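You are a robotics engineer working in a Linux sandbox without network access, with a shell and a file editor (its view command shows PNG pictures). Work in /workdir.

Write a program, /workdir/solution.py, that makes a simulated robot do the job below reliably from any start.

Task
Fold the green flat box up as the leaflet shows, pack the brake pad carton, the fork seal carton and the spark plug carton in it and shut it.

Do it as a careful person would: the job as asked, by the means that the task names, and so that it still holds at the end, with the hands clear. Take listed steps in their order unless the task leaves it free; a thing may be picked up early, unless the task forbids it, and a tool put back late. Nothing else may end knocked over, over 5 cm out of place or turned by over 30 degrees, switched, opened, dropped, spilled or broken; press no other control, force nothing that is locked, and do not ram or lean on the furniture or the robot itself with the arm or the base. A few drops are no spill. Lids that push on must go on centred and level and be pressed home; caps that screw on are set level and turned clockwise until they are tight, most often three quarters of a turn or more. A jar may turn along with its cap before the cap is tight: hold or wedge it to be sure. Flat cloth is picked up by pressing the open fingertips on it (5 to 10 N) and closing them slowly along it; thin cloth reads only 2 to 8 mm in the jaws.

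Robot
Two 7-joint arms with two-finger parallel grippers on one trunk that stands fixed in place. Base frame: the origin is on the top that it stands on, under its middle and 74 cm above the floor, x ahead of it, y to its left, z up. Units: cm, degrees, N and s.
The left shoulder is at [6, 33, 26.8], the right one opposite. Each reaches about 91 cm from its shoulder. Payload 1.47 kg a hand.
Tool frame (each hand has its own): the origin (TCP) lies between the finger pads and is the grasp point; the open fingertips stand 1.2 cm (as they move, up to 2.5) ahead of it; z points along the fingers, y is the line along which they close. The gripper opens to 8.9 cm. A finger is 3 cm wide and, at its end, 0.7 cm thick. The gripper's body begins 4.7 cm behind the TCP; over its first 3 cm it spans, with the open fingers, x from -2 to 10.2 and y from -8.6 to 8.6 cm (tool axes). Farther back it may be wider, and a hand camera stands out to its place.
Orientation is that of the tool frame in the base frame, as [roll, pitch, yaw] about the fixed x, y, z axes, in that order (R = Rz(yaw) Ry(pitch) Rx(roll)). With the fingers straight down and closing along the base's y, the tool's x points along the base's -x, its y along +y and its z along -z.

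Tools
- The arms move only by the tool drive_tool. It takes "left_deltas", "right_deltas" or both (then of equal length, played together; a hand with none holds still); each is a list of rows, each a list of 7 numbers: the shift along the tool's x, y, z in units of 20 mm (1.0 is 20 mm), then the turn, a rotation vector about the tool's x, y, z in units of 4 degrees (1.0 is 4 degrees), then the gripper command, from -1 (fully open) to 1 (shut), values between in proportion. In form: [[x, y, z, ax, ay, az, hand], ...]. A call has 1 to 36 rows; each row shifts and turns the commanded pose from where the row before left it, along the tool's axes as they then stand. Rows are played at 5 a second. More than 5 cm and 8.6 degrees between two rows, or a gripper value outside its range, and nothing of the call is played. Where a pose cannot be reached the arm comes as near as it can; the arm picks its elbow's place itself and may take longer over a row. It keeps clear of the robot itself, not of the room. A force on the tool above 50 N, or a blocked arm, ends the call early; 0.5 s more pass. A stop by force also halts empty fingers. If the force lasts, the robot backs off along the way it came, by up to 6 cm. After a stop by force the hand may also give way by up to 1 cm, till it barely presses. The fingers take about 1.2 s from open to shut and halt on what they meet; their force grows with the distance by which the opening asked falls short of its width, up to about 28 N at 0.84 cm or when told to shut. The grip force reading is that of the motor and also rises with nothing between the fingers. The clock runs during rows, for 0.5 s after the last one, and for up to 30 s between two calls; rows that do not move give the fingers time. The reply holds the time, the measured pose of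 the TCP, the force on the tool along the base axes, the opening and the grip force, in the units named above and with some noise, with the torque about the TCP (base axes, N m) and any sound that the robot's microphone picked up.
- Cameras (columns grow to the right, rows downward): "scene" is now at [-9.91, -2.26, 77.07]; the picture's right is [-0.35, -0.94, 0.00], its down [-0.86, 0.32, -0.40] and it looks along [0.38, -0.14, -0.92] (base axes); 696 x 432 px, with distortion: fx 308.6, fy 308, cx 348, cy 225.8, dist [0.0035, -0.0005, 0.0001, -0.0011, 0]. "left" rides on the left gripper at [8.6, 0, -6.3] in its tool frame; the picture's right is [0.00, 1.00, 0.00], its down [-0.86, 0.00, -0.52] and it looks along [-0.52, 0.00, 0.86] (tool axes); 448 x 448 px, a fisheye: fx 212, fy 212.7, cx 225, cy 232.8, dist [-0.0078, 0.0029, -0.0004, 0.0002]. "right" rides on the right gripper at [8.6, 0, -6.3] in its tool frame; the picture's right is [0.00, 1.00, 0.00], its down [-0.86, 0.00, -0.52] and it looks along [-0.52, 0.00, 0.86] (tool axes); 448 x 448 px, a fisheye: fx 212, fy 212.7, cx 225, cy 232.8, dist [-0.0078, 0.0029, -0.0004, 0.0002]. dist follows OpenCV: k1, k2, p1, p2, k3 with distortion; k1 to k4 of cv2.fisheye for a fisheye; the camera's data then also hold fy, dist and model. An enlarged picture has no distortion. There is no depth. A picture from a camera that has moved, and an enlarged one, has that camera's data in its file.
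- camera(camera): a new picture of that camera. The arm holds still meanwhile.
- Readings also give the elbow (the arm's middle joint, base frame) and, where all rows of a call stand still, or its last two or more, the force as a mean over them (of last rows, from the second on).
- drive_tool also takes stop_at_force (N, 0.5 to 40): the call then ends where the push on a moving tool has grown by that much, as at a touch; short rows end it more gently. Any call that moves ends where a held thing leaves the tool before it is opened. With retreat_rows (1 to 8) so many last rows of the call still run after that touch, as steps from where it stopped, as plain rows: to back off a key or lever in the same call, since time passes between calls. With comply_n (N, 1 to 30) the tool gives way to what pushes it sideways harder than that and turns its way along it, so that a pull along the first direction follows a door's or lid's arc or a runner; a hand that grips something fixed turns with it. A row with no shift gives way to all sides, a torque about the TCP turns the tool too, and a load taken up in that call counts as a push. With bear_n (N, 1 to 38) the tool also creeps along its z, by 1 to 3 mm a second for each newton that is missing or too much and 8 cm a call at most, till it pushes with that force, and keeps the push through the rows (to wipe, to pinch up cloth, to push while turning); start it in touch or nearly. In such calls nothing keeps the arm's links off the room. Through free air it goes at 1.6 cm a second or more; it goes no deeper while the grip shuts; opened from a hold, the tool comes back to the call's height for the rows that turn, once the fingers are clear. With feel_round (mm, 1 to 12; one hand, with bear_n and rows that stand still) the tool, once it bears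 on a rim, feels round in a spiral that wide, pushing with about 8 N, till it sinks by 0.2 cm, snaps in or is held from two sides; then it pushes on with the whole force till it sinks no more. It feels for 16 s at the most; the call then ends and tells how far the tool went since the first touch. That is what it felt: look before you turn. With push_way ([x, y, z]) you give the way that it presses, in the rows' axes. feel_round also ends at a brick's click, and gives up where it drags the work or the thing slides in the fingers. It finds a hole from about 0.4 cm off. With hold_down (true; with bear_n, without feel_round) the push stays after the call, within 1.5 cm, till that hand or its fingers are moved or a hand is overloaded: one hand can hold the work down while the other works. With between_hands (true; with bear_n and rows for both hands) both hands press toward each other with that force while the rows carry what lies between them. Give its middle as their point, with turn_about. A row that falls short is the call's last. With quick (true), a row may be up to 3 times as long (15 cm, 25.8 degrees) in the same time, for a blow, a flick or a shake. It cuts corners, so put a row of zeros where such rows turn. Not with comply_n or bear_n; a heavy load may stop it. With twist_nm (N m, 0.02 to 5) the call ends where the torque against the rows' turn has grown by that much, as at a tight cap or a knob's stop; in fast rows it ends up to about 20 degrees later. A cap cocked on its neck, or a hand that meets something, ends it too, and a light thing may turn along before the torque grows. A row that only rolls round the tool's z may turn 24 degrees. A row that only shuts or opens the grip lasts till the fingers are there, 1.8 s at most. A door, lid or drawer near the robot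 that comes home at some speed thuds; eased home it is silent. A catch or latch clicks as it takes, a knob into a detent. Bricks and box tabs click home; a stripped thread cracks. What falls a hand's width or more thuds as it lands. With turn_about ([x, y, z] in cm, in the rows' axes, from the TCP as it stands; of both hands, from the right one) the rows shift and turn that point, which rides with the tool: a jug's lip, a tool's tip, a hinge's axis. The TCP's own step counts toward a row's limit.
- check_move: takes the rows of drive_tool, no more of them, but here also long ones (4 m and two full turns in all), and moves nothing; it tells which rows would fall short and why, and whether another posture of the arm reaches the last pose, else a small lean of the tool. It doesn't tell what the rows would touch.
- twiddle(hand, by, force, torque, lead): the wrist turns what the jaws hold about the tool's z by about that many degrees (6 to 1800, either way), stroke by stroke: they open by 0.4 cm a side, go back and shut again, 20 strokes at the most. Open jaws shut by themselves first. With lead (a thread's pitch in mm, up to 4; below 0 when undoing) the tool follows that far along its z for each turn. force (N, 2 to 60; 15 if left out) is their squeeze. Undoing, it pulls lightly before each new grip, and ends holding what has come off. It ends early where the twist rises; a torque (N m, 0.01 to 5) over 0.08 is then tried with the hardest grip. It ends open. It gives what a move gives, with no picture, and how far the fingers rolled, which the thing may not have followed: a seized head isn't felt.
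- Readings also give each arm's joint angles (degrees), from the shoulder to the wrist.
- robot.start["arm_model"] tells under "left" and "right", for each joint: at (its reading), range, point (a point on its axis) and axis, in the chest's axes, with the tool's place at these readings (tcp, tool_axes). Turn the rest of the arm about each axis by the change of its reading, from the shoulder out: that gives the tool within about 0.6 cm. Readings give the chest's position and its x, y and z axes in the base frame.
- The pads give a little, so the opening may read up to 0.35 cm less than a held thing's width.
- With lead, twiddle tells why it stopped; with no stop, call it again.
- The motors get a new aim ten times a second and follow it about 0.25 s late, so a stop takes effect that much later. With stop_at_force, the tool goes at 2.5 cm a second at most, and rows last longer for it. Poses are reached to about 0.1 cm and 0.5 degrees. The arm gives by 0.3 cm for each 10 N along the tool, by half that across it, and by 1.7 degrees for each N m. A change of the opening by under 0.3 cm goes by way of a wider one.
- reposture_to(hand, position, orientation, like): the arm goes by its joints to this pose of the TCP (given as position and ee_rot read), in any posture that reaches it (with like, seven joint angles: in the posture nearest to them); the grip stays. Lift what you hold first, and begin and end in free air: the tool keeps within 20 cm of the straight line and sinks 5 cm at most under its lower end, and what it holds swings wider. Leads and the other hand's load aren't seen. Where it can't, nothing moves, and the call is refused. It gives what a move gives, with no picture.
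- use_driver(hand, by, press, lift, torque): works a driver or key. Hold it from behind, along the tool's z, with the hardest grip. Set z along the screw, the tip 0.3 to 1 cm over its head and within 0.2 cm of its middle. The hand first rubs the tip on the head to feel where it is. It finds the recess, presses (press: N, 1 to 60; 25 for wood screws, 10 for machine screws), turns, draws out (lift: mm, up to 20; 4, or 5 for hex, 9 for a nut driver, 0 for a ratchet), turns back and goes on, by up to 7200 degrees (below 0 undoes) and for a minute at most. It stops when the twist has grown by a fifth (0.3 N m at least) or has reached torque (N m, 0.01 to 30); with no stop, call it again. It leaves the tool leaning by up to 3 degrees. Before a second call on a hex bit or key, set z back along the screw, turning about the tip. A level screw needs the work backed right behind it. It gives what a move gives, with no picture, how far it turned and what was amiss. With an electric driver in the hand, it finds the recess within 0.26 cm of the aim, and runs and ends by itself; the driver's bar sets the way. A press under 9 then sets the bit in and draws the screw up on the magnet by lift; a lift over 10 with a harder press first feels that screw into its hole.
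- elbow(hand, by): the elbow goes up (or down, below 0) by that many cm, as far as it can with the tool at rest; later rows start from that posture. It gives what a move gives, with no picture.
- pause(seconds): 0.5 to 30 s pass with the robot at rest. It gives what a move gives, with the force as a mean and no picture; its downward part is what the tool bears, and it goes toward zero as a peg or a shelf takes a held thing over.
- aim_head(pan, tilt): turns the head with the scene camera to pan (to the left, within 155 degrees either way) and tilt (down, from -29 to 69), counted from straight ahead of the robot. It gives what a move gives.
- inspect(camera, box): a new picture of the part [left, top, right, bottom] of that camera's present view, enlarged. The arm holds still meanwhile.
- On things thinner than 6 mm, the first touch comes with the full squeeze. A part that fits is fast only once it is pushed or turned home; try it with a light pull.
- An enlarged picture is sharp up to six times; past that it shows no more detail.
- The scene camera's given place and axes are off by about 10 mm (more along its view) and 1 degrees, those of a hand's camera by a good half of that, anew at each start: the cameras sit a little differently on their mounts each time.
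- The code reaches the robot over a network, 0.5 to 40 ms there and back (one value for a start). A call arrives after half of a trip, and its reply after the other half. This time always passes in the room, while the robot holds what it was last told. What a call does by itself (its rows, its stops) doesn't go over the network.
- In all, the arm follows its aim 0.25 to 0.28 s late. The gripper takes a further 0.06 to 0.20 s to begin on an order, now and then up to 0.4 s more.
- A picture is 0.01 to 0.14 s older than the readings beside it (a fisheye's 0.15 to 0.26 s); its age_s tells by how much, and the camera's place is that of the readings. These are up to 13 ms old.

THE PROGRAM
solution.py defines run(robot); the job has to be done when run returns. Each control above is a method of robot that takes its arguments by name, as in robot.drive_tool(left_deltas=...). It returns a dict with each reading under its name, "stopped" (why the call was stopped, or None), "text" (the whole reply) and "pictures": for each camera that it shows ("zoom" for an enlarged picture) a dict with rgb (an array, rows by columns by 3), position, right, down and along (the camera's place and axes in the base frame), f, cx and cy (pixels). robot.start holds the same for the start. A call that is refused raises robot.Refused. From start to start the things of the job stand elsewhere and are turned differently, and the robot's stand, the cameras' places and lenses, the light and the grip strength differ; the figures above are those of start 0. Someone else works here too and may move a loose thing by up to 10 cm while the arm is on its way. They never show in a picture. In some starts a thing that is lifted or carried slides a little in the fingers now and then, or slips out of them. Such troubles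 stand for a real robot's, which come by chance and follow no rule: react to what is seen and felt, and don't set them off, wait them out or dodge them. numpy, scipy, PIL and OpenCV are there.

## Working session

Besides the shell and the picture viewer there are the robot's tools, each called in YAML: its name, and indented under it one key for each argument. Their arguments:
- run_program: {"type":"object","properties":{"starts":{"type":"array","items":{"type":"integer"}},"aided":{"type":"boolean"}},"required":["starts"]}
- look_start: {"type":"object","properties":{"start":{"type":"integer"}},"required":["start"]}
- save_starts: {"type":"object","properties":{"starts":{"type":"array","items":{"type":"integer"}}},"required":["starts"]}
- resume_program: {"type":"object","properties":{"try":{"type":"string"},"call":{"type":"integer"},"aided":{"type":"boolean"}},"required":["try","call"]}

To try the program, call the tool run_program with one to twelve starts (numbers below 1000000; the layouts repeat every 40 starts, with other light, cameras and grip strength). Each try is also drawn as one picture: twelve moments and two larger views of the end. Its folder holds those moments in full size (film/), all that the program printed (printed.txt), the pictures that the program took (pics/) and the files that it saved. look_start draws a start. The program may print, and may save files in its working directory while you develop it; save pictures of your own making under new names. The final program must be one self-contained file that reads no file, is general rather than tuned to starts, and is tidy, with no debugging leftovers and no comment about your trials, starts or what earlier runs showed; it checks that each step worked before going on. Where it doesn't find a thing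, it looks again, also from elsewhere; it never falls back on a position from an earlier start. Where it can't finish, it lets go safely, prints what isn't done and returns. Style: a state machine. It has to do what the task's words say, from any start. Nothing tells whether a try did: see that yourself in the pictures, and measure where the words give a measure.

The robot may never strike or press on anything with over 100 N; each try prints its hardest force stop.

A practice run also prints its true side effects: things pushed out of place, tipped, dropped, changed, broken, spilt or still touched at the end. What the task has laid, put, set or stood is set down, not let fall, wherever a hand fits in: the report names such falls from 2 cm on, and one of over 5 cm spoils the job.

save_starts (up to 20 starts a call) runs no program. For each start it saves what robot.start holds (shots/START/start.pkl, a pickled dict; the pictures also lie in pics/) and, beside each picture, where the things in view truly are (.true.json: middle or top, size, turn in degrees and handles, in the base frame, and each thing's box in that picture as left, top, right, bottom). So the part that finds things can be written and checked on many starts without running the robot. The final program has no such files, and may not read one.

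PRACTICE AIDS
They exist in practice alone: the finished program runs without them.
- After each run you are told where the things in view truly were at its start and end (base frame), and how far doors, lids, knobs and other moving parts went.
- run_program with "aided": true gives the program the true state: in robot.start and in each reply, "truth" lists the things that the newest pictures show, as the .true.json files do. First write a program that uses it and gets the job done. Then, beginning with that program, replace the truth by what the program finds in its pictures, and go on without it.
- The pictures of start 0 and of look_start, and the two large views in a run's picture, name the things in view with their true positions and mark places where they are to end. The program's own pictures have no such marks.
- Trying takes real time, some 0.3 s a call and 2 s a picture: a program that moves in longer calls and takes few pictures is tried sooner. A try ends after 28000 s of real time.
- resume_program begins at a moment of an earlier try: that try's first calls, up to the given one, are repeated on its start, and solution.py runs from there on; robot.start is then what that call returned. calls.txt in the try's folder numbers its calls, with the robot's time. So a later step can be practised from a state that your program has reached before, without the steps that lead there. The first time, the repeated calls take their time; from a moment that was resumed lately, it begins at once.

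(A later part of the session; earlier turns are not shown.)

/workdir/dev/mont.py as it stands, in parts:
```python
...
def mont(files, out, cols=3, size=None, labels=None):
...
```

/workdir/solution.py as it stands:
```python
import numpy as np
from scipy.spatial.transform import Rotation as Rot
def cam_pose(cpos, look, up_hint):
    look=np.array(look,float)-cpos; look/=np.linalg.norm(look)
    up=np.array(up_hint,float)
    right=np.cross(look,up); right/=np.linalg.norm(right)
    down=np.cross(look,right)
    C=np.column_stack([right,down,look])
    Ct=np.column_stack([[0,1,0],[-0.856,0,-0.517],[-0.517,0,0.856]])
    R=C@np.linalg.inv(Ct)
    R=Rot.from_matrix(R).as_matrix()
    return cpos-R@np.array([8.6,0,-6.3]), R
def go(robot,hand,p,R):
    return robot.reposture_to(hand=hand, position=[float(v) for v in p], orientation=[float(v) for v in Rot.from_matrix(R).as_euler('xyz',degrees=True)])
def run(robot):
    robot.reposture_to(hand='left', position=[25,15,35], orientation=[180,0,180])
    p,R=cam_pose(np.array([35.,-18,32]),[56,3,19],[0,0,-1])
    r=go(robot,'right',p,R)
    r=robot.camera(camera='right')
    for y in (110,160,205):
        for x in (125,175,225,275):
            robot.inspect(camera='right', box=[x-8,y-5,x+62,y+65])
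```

View /workdir/view/m.png

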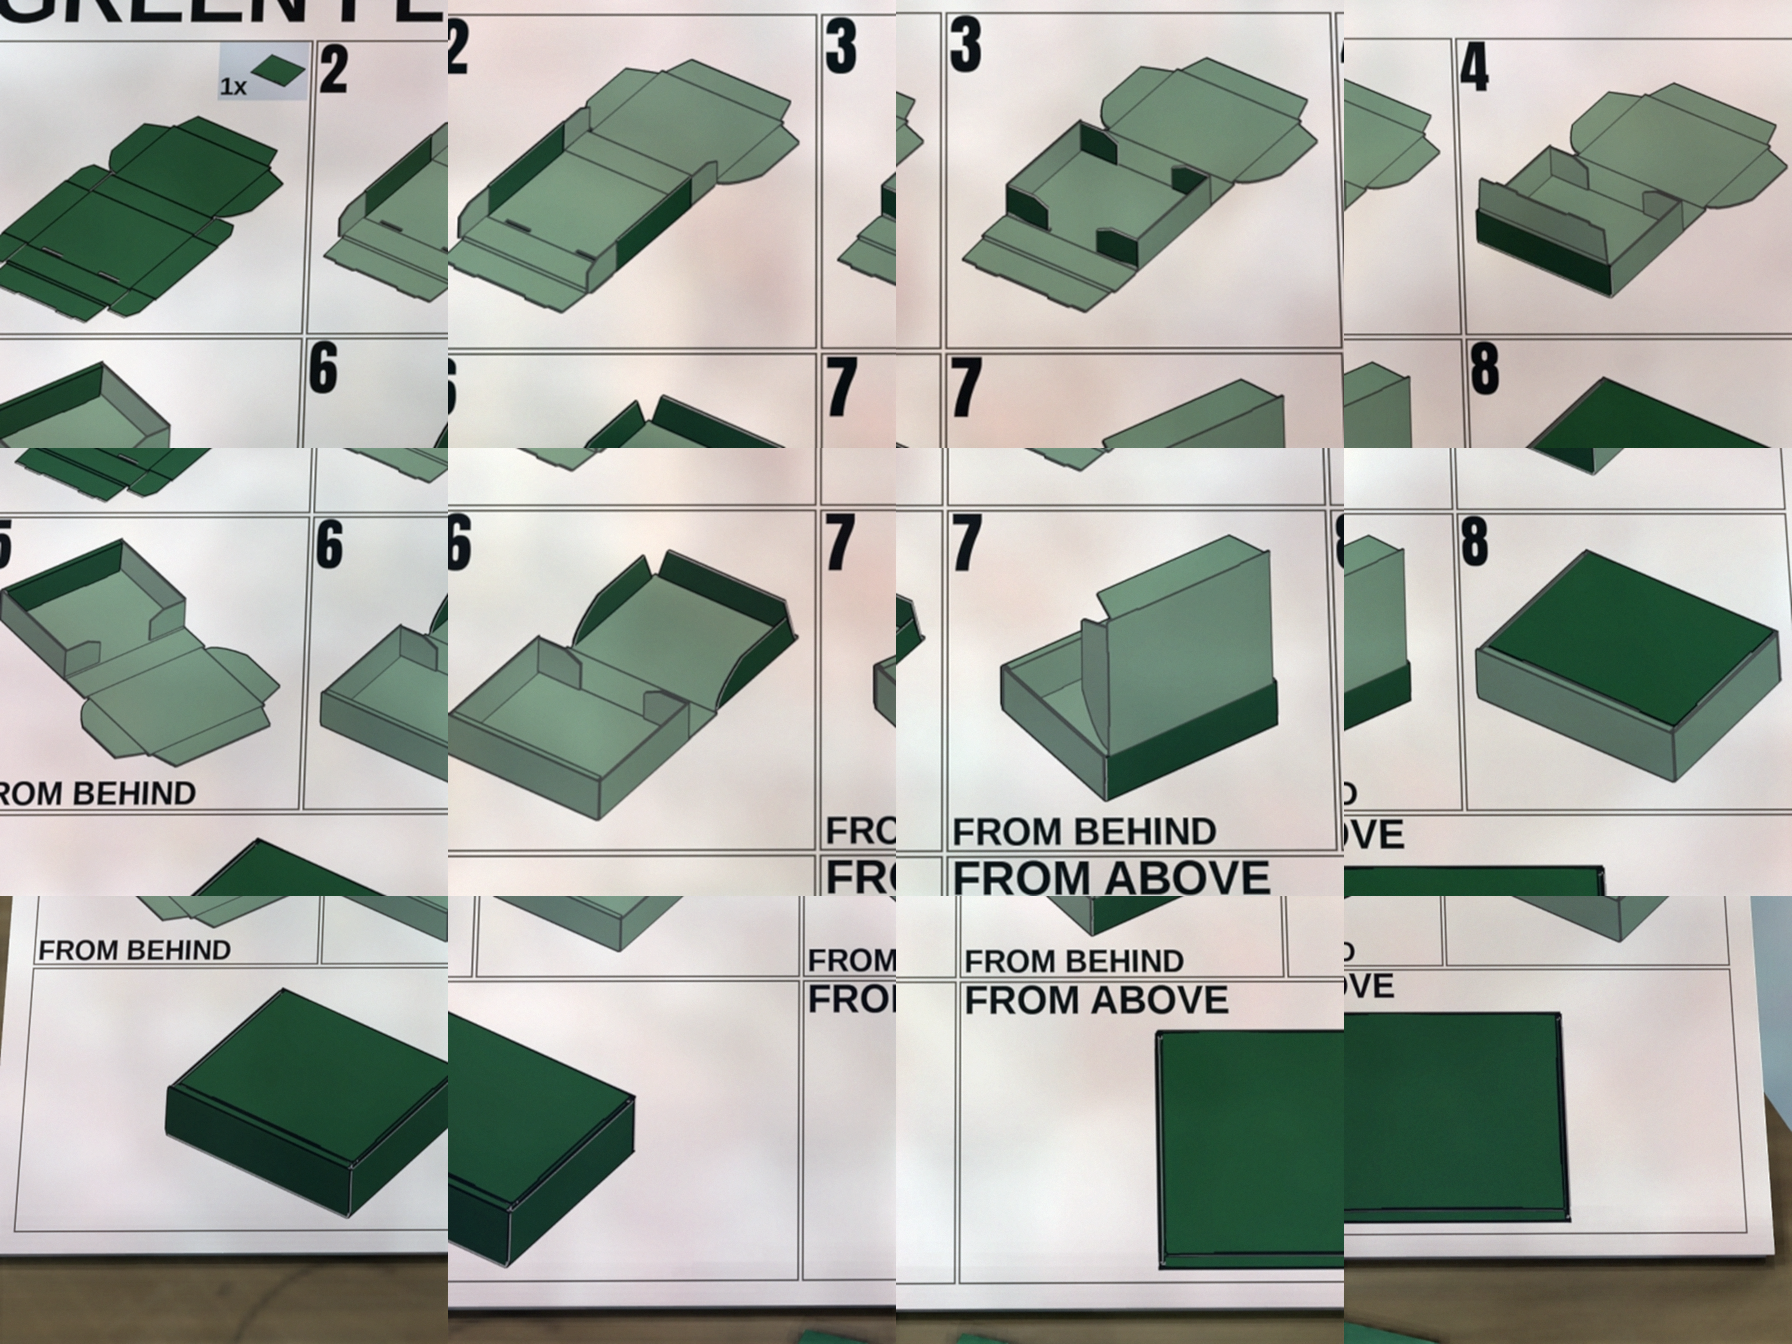

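```bash
cd /workdir; cat > dev/truth.py <<'E'
import json,pickle,numpy as np
def things(i):
    T={}
    for c in ['scene','left','right']:
        for t in json.load(open(f'/workdir/shots/{i}/pics/000_{c}.true.json'))['things']: T[t['name']]=t
    return T
def start(i): return pickle.load(open(f'/workdir/shots/{i}/start.pkl','rb'))
def Rz(a):
    a=np.radians(a); c,s=np.cos(a),np.sin(a); return np.array([[c,-s,0],[s,c,0],[0,0,1]])
E
python3 - <<'E'
import sys; sys.path.insert(0,'/workdir/dev')
from truth import *
from collections import defaultdict
A=defaultdict(lambda: defaultdict(list))
for i in range(40):
    T=things(i); b=T['green flat box']; R=Rz(b['yaw']); c=np.array(b['centre']); c[2]=0
    for n,t in T.items():
        if n.startswith('green flat box '):
            for k in ('centre','pivot','top'):
                if k in t: A[n][k].append(R.T@(np.array(t[k])-c))
            if 'handles' in t:
                for j,h in enumerate(t['handles']): A[n]['h%d'%j].append(R.T@(np.array(h)-c))
            if 'axis' in t: A[n]['axis'].append(R.T@np.array(t['axis']))
            if 'shut_open' in t: A[n]['so'].append(t['shut_open'])
for n in A:
    print(n[15:], len(A[n]['centre']), {k:np.round(np.mean(v,0),2).tolist() for k,v in A[n].items() if len(v)})
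print()
for i in range(40):
    T=things(i); b=T['green flat box']; R=Rz(b['yaw']); c=np.array(b['centre']); c[2]=0
    f=lambda p: np.round((R.T@(np.array(list(p[:2])+[0])-c))[:2]).astype(int).tolist()
    d=start(i)
    s=f"{i} L{f([6,33])} dL {np.hypot(*f([6,33])):.0f} R{f([6,-33])} dR {np.hypot(*f([6,-33])):.0f} mast{f([0,0])} "
    for n in ('brake pad carton','fork seal carton','spark plug carton','box leaflet'):
        if n in T: s+=f" {n[:5]} {f(T[n]['centre'])}"
    if 'box leaflet' in T: s+=f" lyaw {T['box leaflet']['yaw']-b['yaw']}"
    print(s, d['left_position'], d['right_position'], d['arm_model']['left']['point'][0], d['chest position'])
E
```

```text
inside 0 {'top': [-0.01, 0.18, 0.3]}
left lid wing 29 {'centre': [-11.05, 20.94, 0.2], 'pivot': [-9.19, 20.62, 0.2], 'h0': [-12.4, 22.04, 0.2], 'axis': [0.0, 1.0, 0.0], 'so': [90.0, 0.0]}
lid 24 {'centre': [-0.0, 20.63, 0.2], 'pivot': [-0.02, 12.94, 0.2], 'axis': [1.0, -0.0, 0.0], 'so': [90.0, 0.0]}
left back ear 33 {'centre': [-12.07, 10.51, 0.2], 'pivot': [-12.14, 7.81, 0.2], 'h0': [-11.1, 12.57, 0.2], 'axis': [1.0, 0.0, 0.0], 'so': [90.0, 0.0]}
lid flap 9 {'centre': [-0.04, 30.21, 0.2], 'pivot': [-0.01, 28.24, 0.2], 'h0': [-0.04, 31.43, 0.2], 'axis': [1.0, -0.0, 0.0], 'so': [90.0, 0.0]}
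back wall 35 {'centre': [-0.01, 10.57, 0.2], 'pivot': [-0.02, 8.16, 0.2], 'axis': [1.0, 0.0, 0.0], 'so': [90.0, 0.0]}
right side 32 {'centre': [12.05, -0.0, 0.2], 'pivot': [9.64, 0.0, 0.2], 'axis': [0.0, -1.0, 0.0], 'so': [90.0, 0.0]}
right back ear 23 {'centre': [12.05, 10.52, 0.2], 'pivot': [12.12, 7.81, 0.2], 'h0': [11.62, 12.56, 0.2], 'axis': [1.0, -0.0, 0.0], 'so': [90.0, 0.0]}
right lid wing 10 {'centre': [11.07, 20.92, 0.2], 'pivot': [9.21, 20.61, 0.2], 'h0': [12.41, 22.02, 0.2], 'axis': [-0.0, -1.0, 0.0], 'so': [90.0, 0.0]}
left side 37 {'centre': [-12.07, 0.0, 0.2], 'pivot': [-9.66, -0.01, 0.2], 'axis': [0.0, 1.0, 0.0], 'so': [90.0, 0.0]}
right front ear 25 {'centre': [12.05, -10.75, 0.2], 'pivot': [12.12, -7.81, 0.2], 'h0': [11.63, -13.02, 0.2], 'axis': [-1.0, -0.0, 0.0], 'so': [90.0, 0.0]}
left front ear 36 {'centre': [-12.07, -10.74, 0.2], 'pivot': [-12.14, -7.81, 0.2], 'h0': [-11.09, -13.02, 0.2], 'axis': [-1.0, 0.0, 0.0], 'so': [90.0, 0.0]}
front wall 39 {'centre': [-0.01, -10.58, 0.2], 'pivot': [-0.01, -8.16, 0.2], 'axis': [-1.0, -0.0, 0.0], 'so': [90.0, 0.0]}
wall top 38 {'centre': [-0.01, -13.32, 0.2], 'pivot': [-0.01, -12.96, 0.2], 'axis': [-1.0, 0.0, 0.0], 'so': [90.0, 0.0]}
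inner wall 34 {'centre': [-0.01, -16.0, 0.2], 'pivot': [-0.01, -13.64, 0.2], 'h0': [-0.01, -17.58, 0.2], 'axis': [-1.0, 0.0, 0.0], 'so': [90.0, 0.0]}

0 L[-62, 16] dL 64 R[-6, -19] dR 20 mast[-37, -7]  brake [-22, 8] fork  [-32, 15] spark [-25, -6] box l [-10, 42] lyaw 13.0 [38.6, -6.46, 29.68] [44.01, -48.15, 32.71] [6.0, 33.0, 0.0] [0.01, -0.0, 26.8]
1 L[-79, 64] dL 102 R[-52, 3] dR 52 mast[-71, 31]  brake [-21, 6] fork  [-19, 23] spark [-17, 32] box l [11, 42] lyaw -21.0 [49.63, -7.73, 21.24] [37.85, -51.71, 29.68] [6.0, 33.0, 0.0] [0.02, -0.01, 26.79]
2 L[-84, 43] dL 94 R[-39, -5] dR 39 mast[-66, 15]  brake [-18, 7] fork  [-9, 38] spark [-18, 30] [38.61, -6.53, 32.42] [6.83, -73.03, 26.5] [6.0, 33.0, 0.0] [-0.02, 0.0, 26.8]
3 L[-99, 46] dL 109 R[-56, -5] dR 56 mast[-82, 17]  brake [-36, 19] fork  [-27, 27] spark [-30, 8] [46.01, -4.96, 21.25] [41.93, -48.44, 24.3] [6.0, 33.0, 0.0] [0.0, 0.0, 26.8]
4 L[-80, 68] dL 105 R[-52, 8] dR 53 mast[-71, 35]  brake [-22, 13] fork  [-7, 41] spark [-21, 34] [49.52, -2.79, 28.95] [33.8, -52.3, 34.17] [6.0, 33.0, 0.0] [0.0, 0.01, 26.78]
5 L[-94, 23] dL 97 R[-42, -18] dR 46 mast[-72, -2]  brake [-31, 8] fork  [-23, -2] spark [-21, 14] box l [-21, 44] lyaw 7.0 [38.57, -6.81, 33.92] [34.95, -52.68, 34.13] [6.0, 33.0, 0.0] [0.0, -0.0, 26.8]
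6 L[-97, -13] dL 98 R[-34, -30] dR 45 mast[-67, -28]  brake [-30, 6] fork  [-24, -3] spark [-29, 19] [46.23, -1.99, 31.09] [40.63, -49.53, 29.97] [6.0, 33.0, 0.0] [-0.02, -0.0, 26.81]
7 L[7, 24] dL 25 R[-48, 61] dR 78 mast[-17, 47]  brake [-28, 13] fork  [-17, 32] spark [-27, 26] [34.53, 51.28, 34.13] [46.27, 0.17, 33.58] [6.0, 33.0, 0.0] [-0.0, -0.0, 26.81]
8 L[-90, 41] dL 99 R[-45, -8] dR 46 mast[-72, 12]  brake [-28, 20] fork  [-18, 26] spark [-22, 3] box l [-4, 50] lyaw -3.0 [45.46, -8.64, 28.67] [18.64, -71.0, 27.97] [6.0, 33.0, 0.0] [0.0, 0.02, 26.79]
9 L[-18, 12] dL 22 R[-74, -23] dR 77 mast[-49, -1]  brake [-20, -21] fork  [-37, 1] spark [-36, -21] [40.21, 53.15, 34.14] [39.02, 3.32, 30.5] [6.0, 33.0, 0.0] [0.01, 0.0, 26.79]
10 L[-94, 29] dL 98 R[-47, -16] dR 50 mast[-75, 2]  brake [-30, 10] fork  [-29, -3] spark [-33, 22] box l [-8, 45] lyaw 1.0 [46.21, -2.41, 33.17] [34.95, -48.94, 33.78] [6.0, 33.0, 0.0] [-0.01, -0.01, 26.79]
11 L[-70, -1] dL 70 R[-9, -24] dR 26 mast[-42, -18]  brake [-28, 0] fork  [-28, -14] spark [-45, 5] box l [-24, 35] lyaw 24.0 [46.26, -1.7, 26.68] [39.67, -42.18, 29.58] [6.0, 33.0, 0.0] [-0.0, 0.01, 26.79]
12 L[-60, -10] dL 61 R[-66, -76] dR 101 mast[-69, -42]  brake [-27, -19] fork  [-21, -3] spark [-13, -23] box l [-28, 31] lyaw 40.0 [43.07, 47.44, 26.46] [45.38, 9.18, 27.98] [6.0, 33.0, 0.0] [0.0, -0.02, 26.8]
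13 L[-83, 49] dL 96 R[-43, -3] dR 43 mast[-68, 19]  brake [-18, 37] fork  [-21, 11] spark [-20, 22] [45.75, -6.87, 25.35] [36.92, -50.26, 31.68] [6.0, 33.0, 0.0] [-0.01, -0.0, 26.81]
14 L[-97, 3] dL 97 R[-37, -24] dR 44 mast[-70, -16]  brake [-25, 6] fork  [-20, -1] spark [-41, 17] box l [-30, 40] lyaw 27.0 [50.6, -2.2, 28.18] [44.25, -47.1, 28.82] [6.0, 33.0, 0.0] [0.01, -0.02, 26.79]
15 L[-1, 28] dL 28 R[-62, 3] dR 62 mast[-33, 21]  brake [-19, -7] fork  [-25, 13] spark [-34, -7] [40.8, 38.52, 26.92] [46.17, 3.15, 34.05] [6.0, 33.0, 0.0] [0.01, 0.01, 26.8]
16 L[1, 30] dL 30 R[-58, -1] dR 58 mast[-31, 19]  brake [-26, -7] fork  [-25, 12] spark [-31, 7] [38.33, 30.66, 31.95] [38.93, -4.31, 33.68] [6.0, 33.0, 0.0] [0.0, 0.01, 26.81]
17 L[-66, 71] dL 97 R[-43, 9] dR 44 mast[-60, 38]  brake [-20, 27] fork  [-9, 40] spark [-18, 36] [46.19, -2.61, 32.08] [39.22, -53.37, 31.59] [6.0, 33.0, 0.0] [-0.01, -0.01, 26.81]
18 L[-77, 72] dL 105 R[-52, 11] dR 53 mast[-70, 39]  brake [-11, 35] fork  [-2, 37] spark [-21, 17] [45.5, -8.59, 28.44] [39.79, -53.24, 29.47] [6.0, 33.0, 0.0] [-0.01, 0.01, 26.82]
19 L[12, 20] dL 23 R[-52, 33] dR 62 mast[-19, 32]  brake [-18, 20] fork  [-25, 11] spark [-33, 0] [42.43, 50.42, 30.25] [46.25, 1.61, 26.73] [6.0, 33.0, 0.0] [0.01, 0.03, 26.81]
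20 L[-69, 73] dL 100 R[-48, 10] dR 49 mast[-64, 39]  brake [-20, 29] fork  [-13, 39] spark [-26, 13] [38.91, -4.16, 31.65] [29.59, -44.13, 31.06] [6.0, 33.0, 0.0] [-0.02, -0.0, 26.82]
21 L[-104, 22] dL 106 R[-51, -18] dR 54 mast[-81, -3]  brake [-33, 14] fork  [-24, 21] spark [-27, 3] [46.11, -3.7, 25.81] [36.25, -52.85, 30.98] [6.0, 33.0, 0.0] [0.0, -0.01, 26.8]
22 L[-90, -31] dL 95 R[-24, -39] dR 46 mast[-58, -41]  brake [-26, -8] fork  [-30, 6] spark [-17, -18] [38.44, -7.61, 32.08] [43.67, -46.49, 23.3] [6.0, 33.0, 0.0] [0.0, -0.0, 26.82]
23 L[-57, 42] dL 71 R[-20, -13] dR 24 mast[-43, 11]  brake [-24, 28] fork  [-27, 3] spark [-29, 11] box l [3, 43] lyaw -7.0 [45.4, -8.97, 24.79] [39.63, -52.1, 27.12] [6.0, 33.0, 0.0] [-0.0, 0.02, 26.79]
24 L[12, 18] dL 22 R[-54, 15] dR 56 mast[-21, 23]  brake [-30, 12] fork  [-33, 1] spark [-21, -7] [44.33, 40.12, 32.64] [45.97, -5.5, 23.19] [6.0, 33.0, 0.0] [0.01, 0.01, 26.8]
25 L[-68, 0] dL 68 R[-6, -23] dR 24 mast[-39, -17]  brake [-36, -6] fork  [-32, 4] spark [-19, -1] box l [-23, 36] lyaw 25.0 [38.96, -4.04, 32.76] [39.27, -50.64, 27.39] [6.0, 33.0, 0.0] [0.0, 0.03, 26.8]
26 L[-104, 6] dL 104 R[-47, -27] dR 54 mast[-78, -15]  brake [-32, 4] fork  [-27, -8] spark [-32, 22] box l [-21, 42] lyaw 16.0 [46.2, -2.7, 32.79] [32.73, -45.77, 27.24] [6.0, 33.0, 0.0] [0.0, 0.01, 26.81]
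27 L[1, 20] dL 20 R[-59, -7] dR 59 mast[-32, 12]  brake [-39, 2] fork  [-23, 3] spark [-30, -11] [35.81, 52.99, 34.14] [46.22, 2.13, 28.81] [6.0, 33.0, 0.0] [-0.0, 0.0, 26.79]
28 L[-92, 30] dL 97 R[-41, -12] dR 43 mast[-70, 4]  brake [-34, 18] fork  [-35, 28] spark [-22, 22] [38.99, -3.58, 30.98] [37.77, -46.93, 34.15] [6.0, 33.0, 0.0] [-0.0, -0.01, 26.79]
29 L[-98, 24] dL 101 R[-47, -18] dR 50 mast[-76, -2]  brake [-25, 8] fork  [-21, -3] spark [-25, 24] [38.87, -4.81, 29.25] [36.18, -39.28, 34.12] [6.0, 33.0, 0.0] [0.02, 0.0, 26.81]
30 L[-93, 9] dL 93 R[-36, -24] dR 43 mast[-68, -12]  brake [-27, 3] fork  [-28, 22] spark [-18, 15] [38.71, -5.96, 33.64] [43.32, -46.48, 25.69] [6.0, 33.0, 0.0] [0.01, -0.01, 26.8]
31 L[15, 24] dL 28 R[-51, 26] dR 57 mast[-18, 31]  brake [-32, 14] fork  [-28, 31] spark [-23, 0] [39.09, 24.74, 28.49] [46.08, -4.36, 27.02] [6.0, 33.0, 0.0] [0.0, -0.01, 26.8]
32 L[-94, 32] dL 99 R[-46, -14] dR 48 mast[-74, 5]  brake [-29, 6] fork  [-25, 29] spark [-30, 19] box l [-8, 47] lyaw 2.0 [46.28, -0.92, 26.3] [37.9, -52.43, 34.15] [6.0, 33.0, 0.0] [-0.0, -0.01, 26.78]
33 L[-106, -16] dL 107 R[-42, -33] dR 53 mast[-75, -30]  brake [-47, 14] fork  [-35, -3] spark [-21, -7] [38.57, -6.81, 33.01] [18.63, -71.01, 28.25] [6.0, 33.0, 0.0] [-0.01, -0.0, 26.81]
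34 L[-99, 24] dL 102 R[-48, -18] dR 51 mast[-77, -2]  brake [-19, 18] fork  [-30, 13] spark [-19, -8] [46.22, -2.31, 26.62] [40.6, -49.59, 32.15] [6.0, 33.0, 0.0] [0.0, 0.0, 26.77]
35 L[-99, 18] dL 101 R[-46, -22] dR 51 mast[-76, -7]  brake [-33, 4] fork  [-30, 14] spark [-28, -5] [38.83, -5.14, 28.11] [42.19, -48.23, 30.36] [6.0, 33.0, 0.0] [0.02, -0.0, 26.81]
36 L[-1, 27] dL 27 R[-64, 5] dR 64 mast[-34, 21]  brake [-25, -6] fork  [-25, 10] spark [-36, 4] [42.72, 48.29, 29.07] [46.29, -0.6, 31.66] [6.0, 33.0, 0.0] [0.01, -0.0, 26.78]
37 L[-93, 53] dL 107 R[-56, -1] dR 56 mast[-79, 22]  brake [-20, 10] fork  [-28, 37] spark [-26, 21] [38.54, -6.91, 32.33] [42.45, -45.08, 23.89] [6.0, 33.0, 0.0] [0.02, 0.01, 26.79]
38 L[-89, 27] dL 93 R[-37, -13] dR 39 mast[-67, 2]  brake [-22, 16] fork  [-16, 31] spark [-22, 0] [46.22, -2.09, 30.8] [39.8, -43.97, 30.56] [6.0, 33.0, 0.0] [0.0, 0.01, 26.8]
39 L[-69, 69] dL 98 R[-46, 7] dR 47 mast[-63, 36]  brake [-22, 32] fork  [-12, 41] spark [-22, 12] [38.61, -6.54, 29.18] [39.91, -50.15, 26.8] [6.0, 33.0, 0.0] [-0.01, 0.01, 26.8]
```

```bash
cd /workdir; cat > dev/cam.py <<'E'
import numpy as np, cv2, json
from PIL import Image
def load(path):
    p=json.load(open(path[:-4]+'.json')); p['rgb']=np.array(Image.open(path).convert('RGB')); return p
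def project(p,P):
    P=np.asarray(P,float)-np.array(p['position'])
    x=P@np.array(p['right']); y=P@np.array(p['down']); z=P@np.array(p['along'])
    f=p['f']; fy=p.get('fy',f)
    if p.get('model')=='fisheye':
        r=np.hypot(x,y); th=np.arctan2(r,z); k=p['dist']
        td=th*(1+k[0]*th**2+k[1]*th**4+k[2]*th**6+k[3]*th**8); s=td/np.maximum(r,1e-9)
        u,v=x*s,y*s; ok=th<1.1
    else:
        ok=z>1; z=np.maximum(z,1e-3); u,v=x/z,y/z
        if 'dist' in p:
            k1,k2,p1,p2,k3=p['dist']; r2=u*u+v*v; ok&=r2<3; g=1+k1*r2+k2*r2**2+k3*r2**3
            u,v=u*g+2*p1*u*v+p2*(r2+2*u*u), v*g+p1*(r2+2*v*v)+2*p2*u*v
    return np.stack([p['cx']+f*u,p['cy']+fy*v],-1),ok
def ortho(p,c,yaw,xr,yr,res,z=0.):
    xs=np.arange(xr[0],xr[1],res); ys=np.arange(yr[1],yr[0],-res)
    X,Y=np.meshgrid(xs,ys); a=np.radians(yaw)
    P=np.stack([c[0]+X*np.cos(a)-Y*np.sin(a),c[1]+X*np.sin(a)+Y*np.cos(a),X*0+z],-1)
    uv,ok=project(p,P); uv[~ok]=-10
    return cv2.remap(p['rgb'],uv[...,0].astype('f4'),uv[...,1].astype('f4'),cv2.INTER_CUBIC)
E
python3 - <<'E'
import sys; sys.path.insert(0,'/workdir/dev')
from truth import *; from cam import *; from mont import mont
ims=[];ids=[0,11,23,25,1,2,3,6,22,33,7,9,12,15,16,19,24,27,31,36]
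for i in ids:
    d=start(i)
    im=ortho(d['pictures']['scene'],[0,0],-90,(-100,100),(-50,110),0.5)
    T=things(i); b=T['green flat box']; R=Rz(b['yaw']); c=np.array(b['centre'])
    px=lambda P:np.array([(100-P[1])*2,(110-P[0])*2]).round().astype(int)
    pts=np.array([px(c+R@np.array([x,y,0])) for x,y in [(-14.5,-13.5),(-9,-18.4),(9,-18.4),(14.5,-13.5),(14.5,13),(13,27),(8,32),(-8,32),(-13,27),(-14.5,13)]])
    cv2.polylines(im,[pts],True,(255,0,255),1)
    for y in (33,-33): cv2.circle(im,tuple(px([6,y])),13,(0,255,255),1)
    ims.append(Image.fromarray(im))
mont(ims,'/workdir/view/m.png',5,labels=ids)
E
```

```text
(no output)
```

View /workdir/view/m.png

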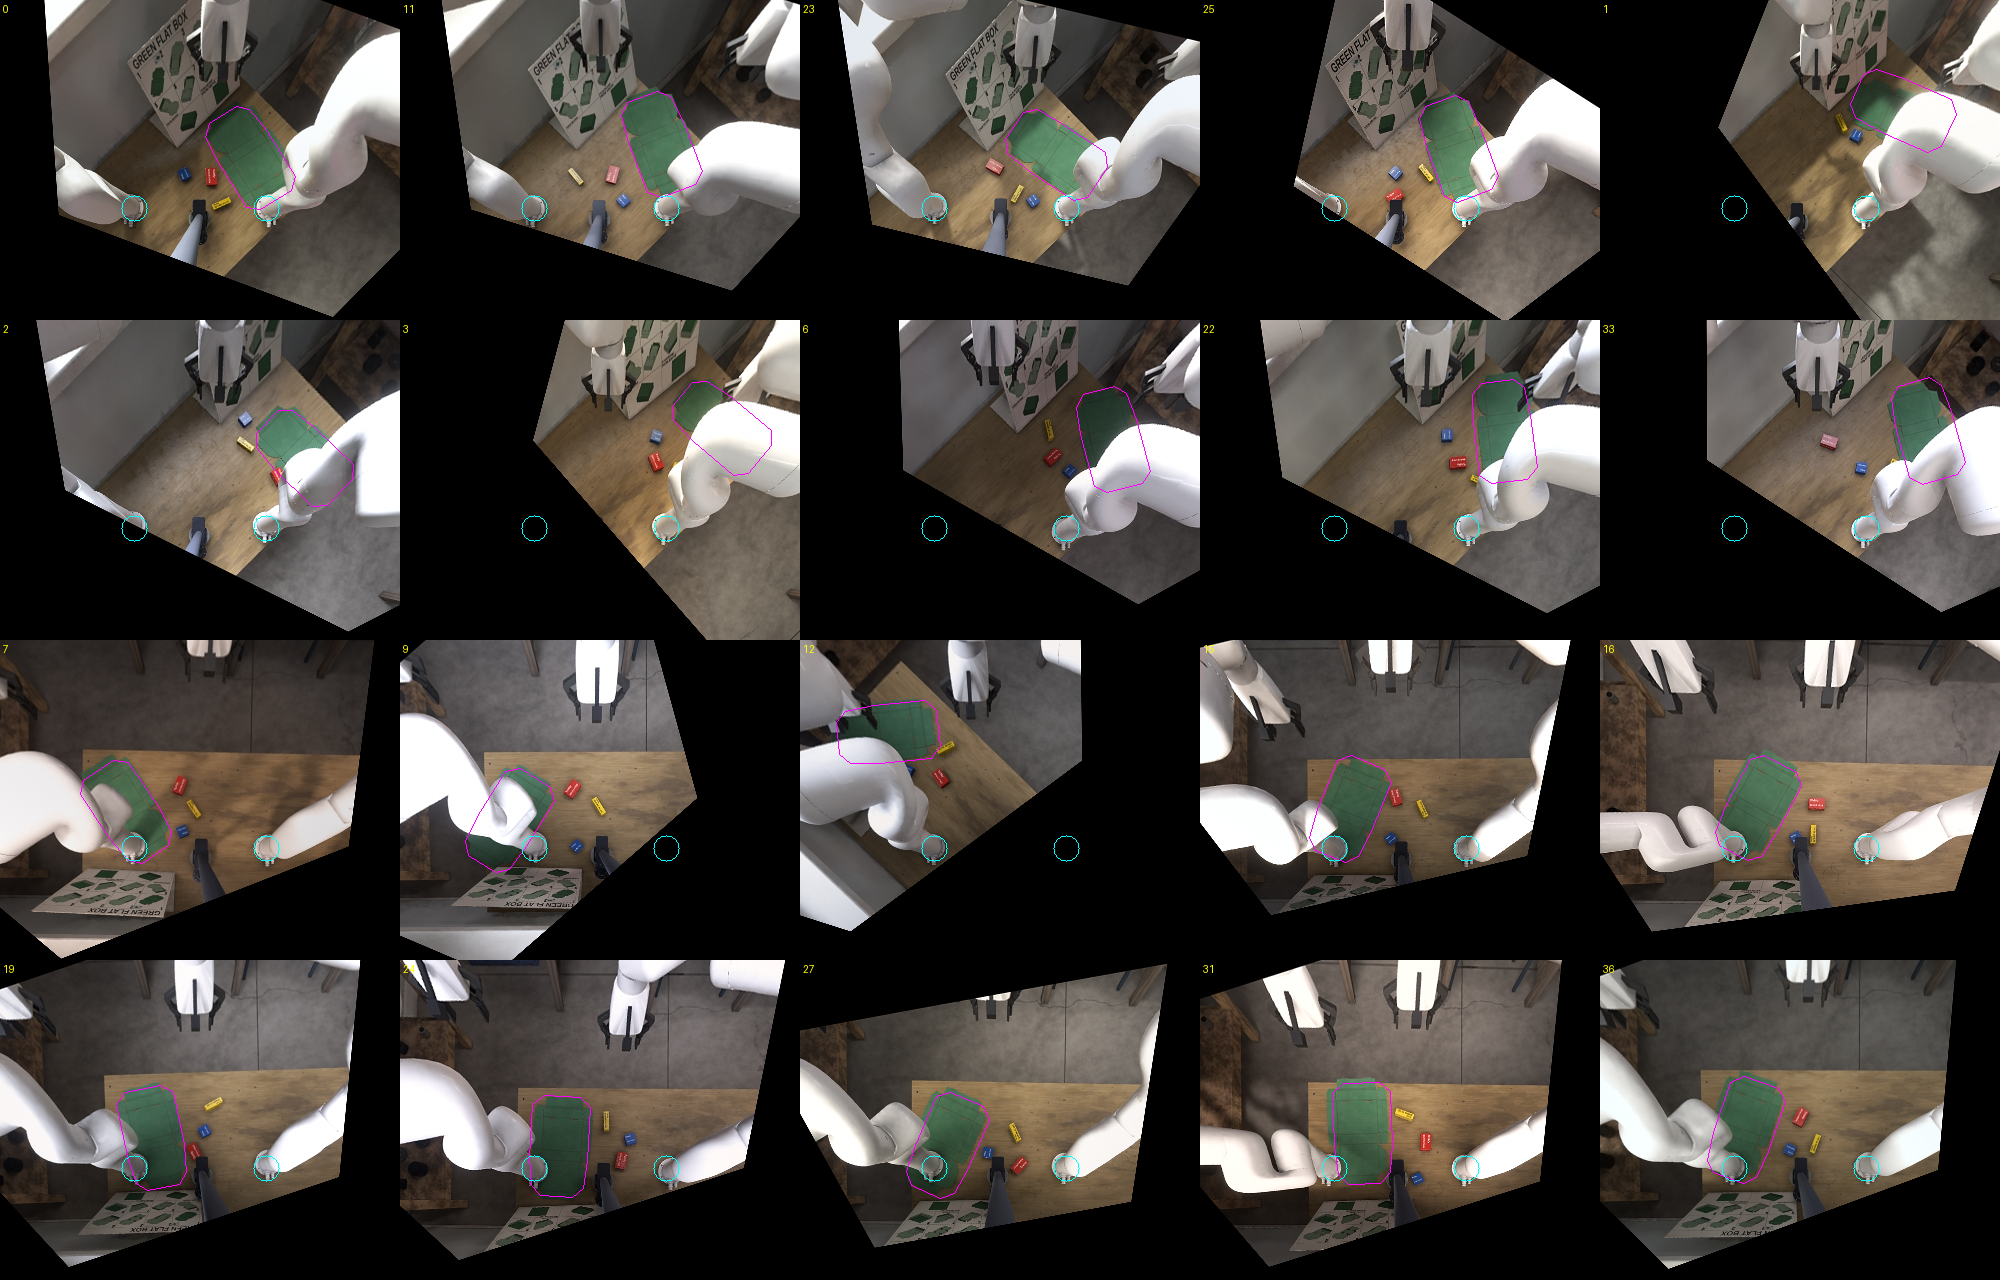

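```bash
cd /workdir; cat > dev/lib0.py <<'E'
import numpy as np, time
from scipy.spatial.transform import Rotation as Rot
np.set_printoptions(precision=2, suppress=True, linewidth=200)
def Rz(a): return Rot.from_euler('z',a,degrees=True).as_matrix()
def Rx(a): return Rot.from_euler('x',a,degrees=True).as_matrix()
def Ry(a): return Rot.from_euler('y',a,degrees=True).as_matrix()
DOWN=np.diag([-1.,1,-1])
def grip(w): return float(np.clip(1-2*w/8.9,-1,1))
class Bot:
    def __init__(s,robot):
        s.r=robot; s.last=robot.start; s.truth={}; s.note(robot.start)
        s.cmd={h:s.pose(h) for h in('left','right')}
        s.w={h:(s.last[h+'_gripper_width'] if s.last[h+'_gripper_width']>0.7 else 0.) for h in('left','right')}
    def note(s,r):
        if 'left_position' in r: s.last=r
        for t in r.get('truth') or []: s.truth[t['name']]=t
        return r
    def pose(s,h): return np.array(s.last[h+'_position'],float), Rot.from_euler('xyz',s.last[h+'_ee_rot'],degrees=True).as_matrix()
    def force(s,h): return np.array(s.last[h+'_force'])
    def sync(s,h): s.cmd[h]=s.pose(h)
    def rows(s,h,way,step,turn):
        p,R=s.cmd[h]; w=s.w[h]; out=[]
        for q,Q,w2 in way:
            q=p if q is None else np.array(q,float); Q=R if Q is None else Q; w2=w if w2 is None else w2
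            rv=Rot.from_matrix(R.T@Q).as_rotvec()
            n=max(1,int(np.ceil(max(np.linalg.norm(q-p)/step,np.degrees(np.linalg.norm(rv))/turn,abs(w2-w)/1.4)-1e-6)))
            Ri=R
            for i in range(n):
                out.append([*(Ri.T@(q-p)/n/2),*(np.degrees(rv)/n/4),grip(w+(w2-w)*(i+1)/n)])
                Ri=Ri@Rot.from_rotvec(rv/n).as_matrix()
            p,R,w=q,Q,w2
        return [[float(v) for v in r] for r in out],(p,R),w
    def move(s,h,way,step=3.,turn=7.,**kw):
        rows,end,w=s.rows(h,way,step,turn)
        for i in range(0,len(rows),36):
            r=s.note(s.r.drive_tool(**{h+'_deltas':rows[i:i+36]},**kw))
            if r['stopped']: break
        s.w[h]=w
        s.cmd[h]=end
        if r['stopped'] or kw.get('bear_n') or kw.get('comply_n'): s.sync(h)
        return r
    def to(s,h,p=None,R=None,w=None,**kw): return s.move(h,[(p,R,w)],**kw)
    def repo(s,h,p,R,**kw):
        r=s.note(s.r.reposture_to(hand=h,position=[float(v) for v in p],orientation=[float(v) for v in Rot.from_matrix(R).as_euler('xyz',degrees=True)],**kw))
        s.cmd[h]=(np.array(p,float),R); return r
    def cam(s,c): return s.note(s.r.camera(camera=c))
    def box(s):
        t=s.truth['green flat box']; c=np.array(t['centre']); c[2]=0
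        return c,Rz(t['yaw'])
    def angles(s):
        b=s.truth['green flat box']
        ab=lambda n:''.join(w[0] for w in n[15:].split()).upper()
        return f"box {b['centre']} yaw {b['yaw']} tilt {b['tilt']} "+' '.join(f"{ab(n)}={t['now']:.0f}" for n,t in sorted(s.truth.items()) if 'now' in t and abs(t['now'])>0.5)
    def show(s,h,tag=''):
        c,B=s.box(); p,R=s.pose(h)
        print(tag,f"t{s.last['clock']}",'p',B.T@(p-c),'F',B.T@s.force(h),'w',s.last[h+'_gripper_width'],s.last[h+'_finger_force'],s.last['stopped'] or '', s.last.get('sound') or '','|',s.angles())
E
cat > dev/e1.py <<'E'
def run(robot):
    b=Bot(robot); h='right'; c,B=b.box()
    W=lambda x,y,z: c+B@np.array([x,y,z])
    t=time.time()
    r=b.to(h,W(0,0,15),B@Rz(-90)@DOWN@Rz(0)) if 0 else b.to(h,W(0,0,15),B@DOWN)
    print(r.keys(), r['pictures'].keys(), time.time()-t); print(r['text']); print(b.cmd[h][0])
    for w in (8.9,7,5,3,1,0):
        b.to(h,W(0,0,4),None,w)
        b.to(h,W(0,0,0),step=0.15,stop_at_force=3)
        b.show(h,f'touch w{w}')
        r=b.note(robot.pause(seconds=0.6)); b.show(h,'   pause')
        b.to(h,W(0,0,4)); b.show(h,'   up')
    b.to(h,W(0,0,4),None,8.9)
    b.to(h,W(0,0,0),step=0.15,stop_at_force=3)
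    p=b.cmd[h][0]
    b.to(h,p+B@[-3,0,-0.05],step=1); b.cam(h); b.show(h,'drag')
    b.to(h,p+B@[-3,0,-0.05],B@Rz(-15)@DOWN,step=1,turn=3); b.cam(h); b.show(h,'turn')
    b.to(h,W(0,0,20)); b.cam(h); b.show(h,'up')
E
cat dev/lib0.py dev/e1.py > solution.py
```

```text
(no output)
```

run_program:
  starts: [8]
  aided: true

```text
start 8: the program ran to its end; ended at 56 s after 33 calls; force stops 0; side effects: none; picture: runs/006_start8/film.png
truly, at the start (base frame, cm): green flat box middle [45.3, -57.2, 0.2], turned -42.0 degrees; brake pad carton middle [38.1, -23.2, 1.1], turned 88.0 degrees; green flat box inside top [45.4, -57.1, 0.3], turned -42.0 degrees; fork seal carton middle [49.4, -25.4, 1.0], turned -25.0 degrees; spark plug carton middle [31.3, -40.5, 1.2], turned 74.0 degrees; green flat box inner wall middle [34.6, -69.1, 0.2], turned to 0.0 degrees (shut 90.0, open 0.0); green flat box left front ear middle [29.2, -57.1, 0.2], turned to -0.0 degrees (shut 90.0, open 0.0); green flat box wall top middle [36.4, -67.1, 0.2], turned to -0.0 degrees (shut 90.0, open 0.0); green flat box front wall middle [38.2, -65.1, 0.2], turned to -0.0 degrees (shut 90.0, open 0.0); box leaflet middle [75.3, -17.6, 13.3], turned -45.0 degrees; green flat box left lid wing middle [51.1, -34.3, 0.2], turned to 0.0 degrees (shut 90.0, open 0.0); green flat box left side middle [36.3, -49.1, 0.2], turned to 0.0 degrees (shut 90.0, open 0.0); green flat box right front ear middle [47.0, -73.3, 0.2], turned to -0.0 degrees (shut 90.0, open 0.0); green flat box left back ear middle [43.4, -41.3, 0.2], turned to 0.0 degrees (shut 90.0, open 0.0); green flat box lid flap middle [65.6, -34.8, 0.2], turned to 0.0 degrees (shut 90.0, open 0.0)
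truly, at the end (base frame, cm): green flat box middle [44.9, -56.9, 0.2], turned -43.0 degrees; brake pad carton middle [38.1, -23.2, 1.1], turned 88.0 degrees; green flat box inside top [45.0, -56.8, 0.3], turned -43.0 degrees; fork seal carton middle [49.4, -25.4, 1.0], turned -25.0 degrees; spark plug carton middle [31.3, -40.5, 1.2], turned 74.0 degrees; green flat box back wall middle [52.1, -49.2, 0.2], turned to -0.0 degrees (shut 90.0, open 0.0); green flat box front wall middle [37.7, -64.7, 0.2], turned to 0.0 degrees (shut 90.0, open 0.0); green flat box right side middle [53.7, -65.2, 0.2], turned to 0.0 degrees (shut 90.0, open 0.0); green flat box left side middle [36.0, -48.7, 0.2], turned to 0.0 degrees (shut 90.0, open 0.0); green flat box wall top middle [35.8, -66.7, 0.2], turned to -0.0 degrees (shut 90.0, open 0.0); green flat box right back ear middle [60.8, -57.4, 0.2], turned to 0.0 degrees (shut 90.0, open 0.0); green flat box left back ear middle [43.2, -41.0, 0.2], turned to 0.0 degrees (shut 90.0, open 0.0); green flat box right front ear middle [46.4, -73.0, 0.2], turned to 0.0 degrees (shut 90.0, open 0.0); green flat box inner wall middle [34.0, -68.7, 0.2], turned to -0.0 degrees (shut 90.0, open 0.0); green flat box left front ear middle [28.7, -56.6, 0.2], turned to 0.0 degrees (shut 90.0, open 0.0); green flat box lid middle [58.9, -41.8, 0.2], turned to 0.0 degrees (shut 90.0, open 0.0)
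truly, parts that move: green flat box inner wall turns from 90 (shut) to 0 (open) degrees: 0 at the start, 0 to 0 on the way, -0 at the end; green flat box left front ear turns from 90 (shut) to 0 (open) degrees: -0 at the start, -0 to -0 on the way, 0 at the end; green flat box wall top turns from 90 (shut) to 0 (open) degrees: -0 at the start, -0 to -0 on the way, -0 at the end; green flat box front wall turns from 90 (shut) to 0 (open) degrees: -0 at the start, -0 to -0 on the way, 0 at the end; green flat box left lid wing turns from 90 (shut) to 0 (open) degrees: 0 at the start, 0 to 0 on the way, 0 at the end; green flat box left side turns from 90 (shut) to 0 (open) degrees: 0 at the start, 0 to 0 on the way, 0 at the end; green flat box right front ear turns from 90 (shut) to 0 (open) degrees: -0 at the start, -0 to -0 on the way, 0 at the end; green flat box left back ear turns from 90 (shut) to 0 (open) degrees: 0 at the start, 0 to 0 on the way, 0 at the end
 0.3   | box [45.3, -57.2, 0.2] yaw -42.0 tilt 0 
   up t19.0 p [-0.01 -0.01  4.05] F [-0.07 -0.07  0.3 ] w 6.98 0.0   | box [45.3, -57.2, 0.2] yaw -42.0 tilt 0 
touch w5 t23.7 p [0.02 0.03 2.59] F [-0.34  0.23  1.2 ] w 4.98 0.2 stopped in row 12 (right hand): the force on the tool changed by as much as was asked; the commanded pose now lies on the row's line, as far along as the tool got  | box [45.3, -57.2, 0.2] yaw -42.0 tilt 0 
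   pause t24.8 p [0.03 0.03 2.59] F [-0.54  0.59  1.  ] w 4.98 0.1   | box [45.3, -57.2, 0.2] yaw -42.0 tilt 0 
   up t25.6 p [-0.06 -0.03  4.06] F [-0.63  0.1   0.  ] w 4.98 0.1   | box [45.3, -57.2, 0.2] yaw -42.0 tilt 0 
touch w3 t29.6 p [-0.05  0.04  2.81] F [-1.32  0.56  0.9 ] w 2.96 0.2 stopped in row 10 (right hand): the force on the tool changed by as much as was asked; the commanded pose now lies on the row's line, as far along as the tool got  | box [45.3, -57.3, 0.2] yaw -42.0 tilt 0 
   pause t30.7 p [-0.05  0.04  2.81] F [-0.84  0.19  0.  ] w 2.96 0.1   | box [45.3, -57.3, 0.2] yaw -42.0 tilt 0 
   up t31.4 p [-0.16  0.11  4.06] F [-0.36  1.15  0.8 ] w 2.98 0.0   | box [45.3, -57.3, 0.2] yaw -42.0 tilt 0 
touch w1 t35.5 p [-0.12  0.13  2.8 ] F [0.5  0.04 1.1 ] w 0.97 0.0 stopped in row 10 (right hand): the force on the tool changed by as much as was asked; the commanded pose now lies on the row's line, as far along as the tool got  | box [45.3, -57.3, 0.2] yaw -42.0 tilt 0 
   pause t36.7 p [-0.11  0.13  2.8 ] F [ 0.08 -1.14  0.7 ] w 0.97 0.1   | box [45.3, -57.3, 0.2] yaw -42.0 tilt 0 
   up t37.4 p [-0.15  0.    3.99] F [-0.39  0.59 -0.2 ] w 0.97 0.1   | box [45.3, -57.3, 0.2] yaw -42.0 tilt 0 
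touch w0 t41.4 p [-0.01  0.04  2.73] F [-0.66  0.88  0.  ] w 0.02 22.1 stopped in row 11 (right hand): the force on the tool changed by as much as was asked; the commanded pose now lies on the row's line, as far along as the tool got  | box [45.3, -57.3, 0.2] yaw -42.0 tilt 0 
   pause t42.5 p [-0.01  0.04  2.73] F [-0.52  0.88  1.2 ] w 0.02 22.2   | box [45.3, -57.3, 0.2] yaw -42.0 tilt 0 
   up t43.2 p [-0.05  0.02  4.02] F [ 0.07  0.07 -0.5 ] w 0.02 23.0   | box [45.3, -57.3, 0.2] yaw -42.0 tilt 0 
drag t52.5 p [-2.49 -0.11  1.54] F [ 1.81 -0.77  1.7 ] w 8.87 0.4   | box [44.9, -57.0, 0.2] yaw -43.0 tilt 0 
turn t54.1 p [-2.56 -0.05  1.52] F [0.07 0.07 1.  ] w 8.87 0.0   | box [44.9, -56.9, 0.2] yaw -43.0 tilt 0 
up t56.1 p [ 0.19  0.23 20.25] F [ 0.64  0.19 -0.9 ] w 8.87 0.1   | box [44.9, -56.9, 0.2] yaw -43.0 tilt 0
```

```bash
cd /workdir; head -32 runs/006_start8/printed.txt | cut -c1-330
```

```text
dict_keys(['stopped', 'text', 'clock', 'left_position', 'left_ee_rot', 'left_force', 'left_torque', 'left_gripper_width', 'left_finger_force', 'left_joint angles', 'left_elbow', 'right_position', 'right_ee_rot', 'right_force', 'right_torque', 'right_gripper_width', 'right_finger_force', 'right_joint angles', 'right_elbow', "righ
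clock: 4.2
left_position: [45.46, -8.64, 28.67]
left_ee_rot: [-180.0, 0.0, -180.0]
left_force: [-1.1, 0.2, -0.4]
left_torque: [0.04, 0.01, -0.03]
left_gripper_width: 8.88
left_finger_force: 0.0
left_joint angles: [45.3, 19.4, 1.5, 82.3, -0.5, 78.3, -133.1]
left_elbow: [16.23, 22.66, 52.8]
right_position: [45.09, -57.12, 14.98]
right_ee_rot: [-180.0, 0.0, 138.2]
right_force: [0.2, 0.0, -0.1]
right_torque: [-0.04, -0.03, 0.0]
right_gripper_width: 8.89
right_finger_force: 0.1
right_joint angles: [-133.6, -57.1, 84.6, 121.4, 58.9, 77.6, 148.7]
right_elbow: [26.69, -19.11, 43.11]
right joints allow a turn about the tool's z of: [30.0, -360.0]
chest position: [0.0, 0.02, 26.79]
chest axes: [[1.0, 0.0001, 0.0], [-0.0001, 1.0, 0.0], [0.0, 0.0, 1.0]]
head pan, tilt: [-26.0, 54.8]
[ 45.3 -57.2  15. ]
touch w8.9 t9.9 p [ 0.01 -0.02  1.51] F [ 0.04 -0.5   0.8 ] w 8.89 0.0 stopped in row 19 (right hand): the force on the tool changed by as much as was asked; the commanded pose now lies on the row's line, as far along as the tool got  | box [45.3, -57.2, 0.2] yaw -42.0 tilt 0 
   pause t11.0 p [ 0.01 -0.02  1.51] F [-0.61  0.53  0.3 ] w 8.89 0.1   | box [45.3, -57.2, 0.2] yaw -42.0 tilt 0 
   up t11.8 p [-0.08 -0.02  3.96] F [0.01 0.28 0.2 ] w 8.89 0.2   | box [45.3, -57.2, 0.2] yaw -42.0 tilt 0 
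touch w7 t17.1 p [-0.01 -0.01  2.18] F [-0.49  0.1   1.  ] w 6.98 0.1 stopped in row 16 (right hand): the force on the tool changed by as much as was asked; the commanded pose now lies on the row's line, as far along as the tool got  | box [45.3, -57.2, 0.2] yaw -42.0 tilt 0 
   pause t18.2 p [-0.08 -0.03  2.18] F [0.09 0.35 0.9 ] w 6.98 0.3   | box [45.3, -57.2, 0.2] yaw -42.0 tilt 0 
   up t19.0 p [-0.01 -0.01  4.05] F [-0.07 -0.07  0.3 ] w 6.98 0.0   | box [45.3, -57.2, 0.2] yaw -42.0 tilt 0 
touch w5 t23.7 p [0.02 0.03 2.59] F [-0.34  0.23  1.2 ] w 4.98 0.2 stopped in row 12 (right hand): the force on the tool changed by as much as was asked; the commanded pose now lies on the row's line, as far along as the tool got  | box [45.3, -57.2, 0.2] yaw -42.0 tilt 0 
   pause t24.8 p [0.03 0.03 2.59] F [-0.54  0.59  1.  ] w 4.98 0.1   | box [45.3, -57.2, 0.2] yaw -42.0 tilt 0 
   up t25.6 p [-0.06 -0.03  4.06] F [-0.63  0.1   0.  ] w 4.98 0.1   | box [45.3, -57.2, 0.2] yaw -42.0 tilt 0 
```

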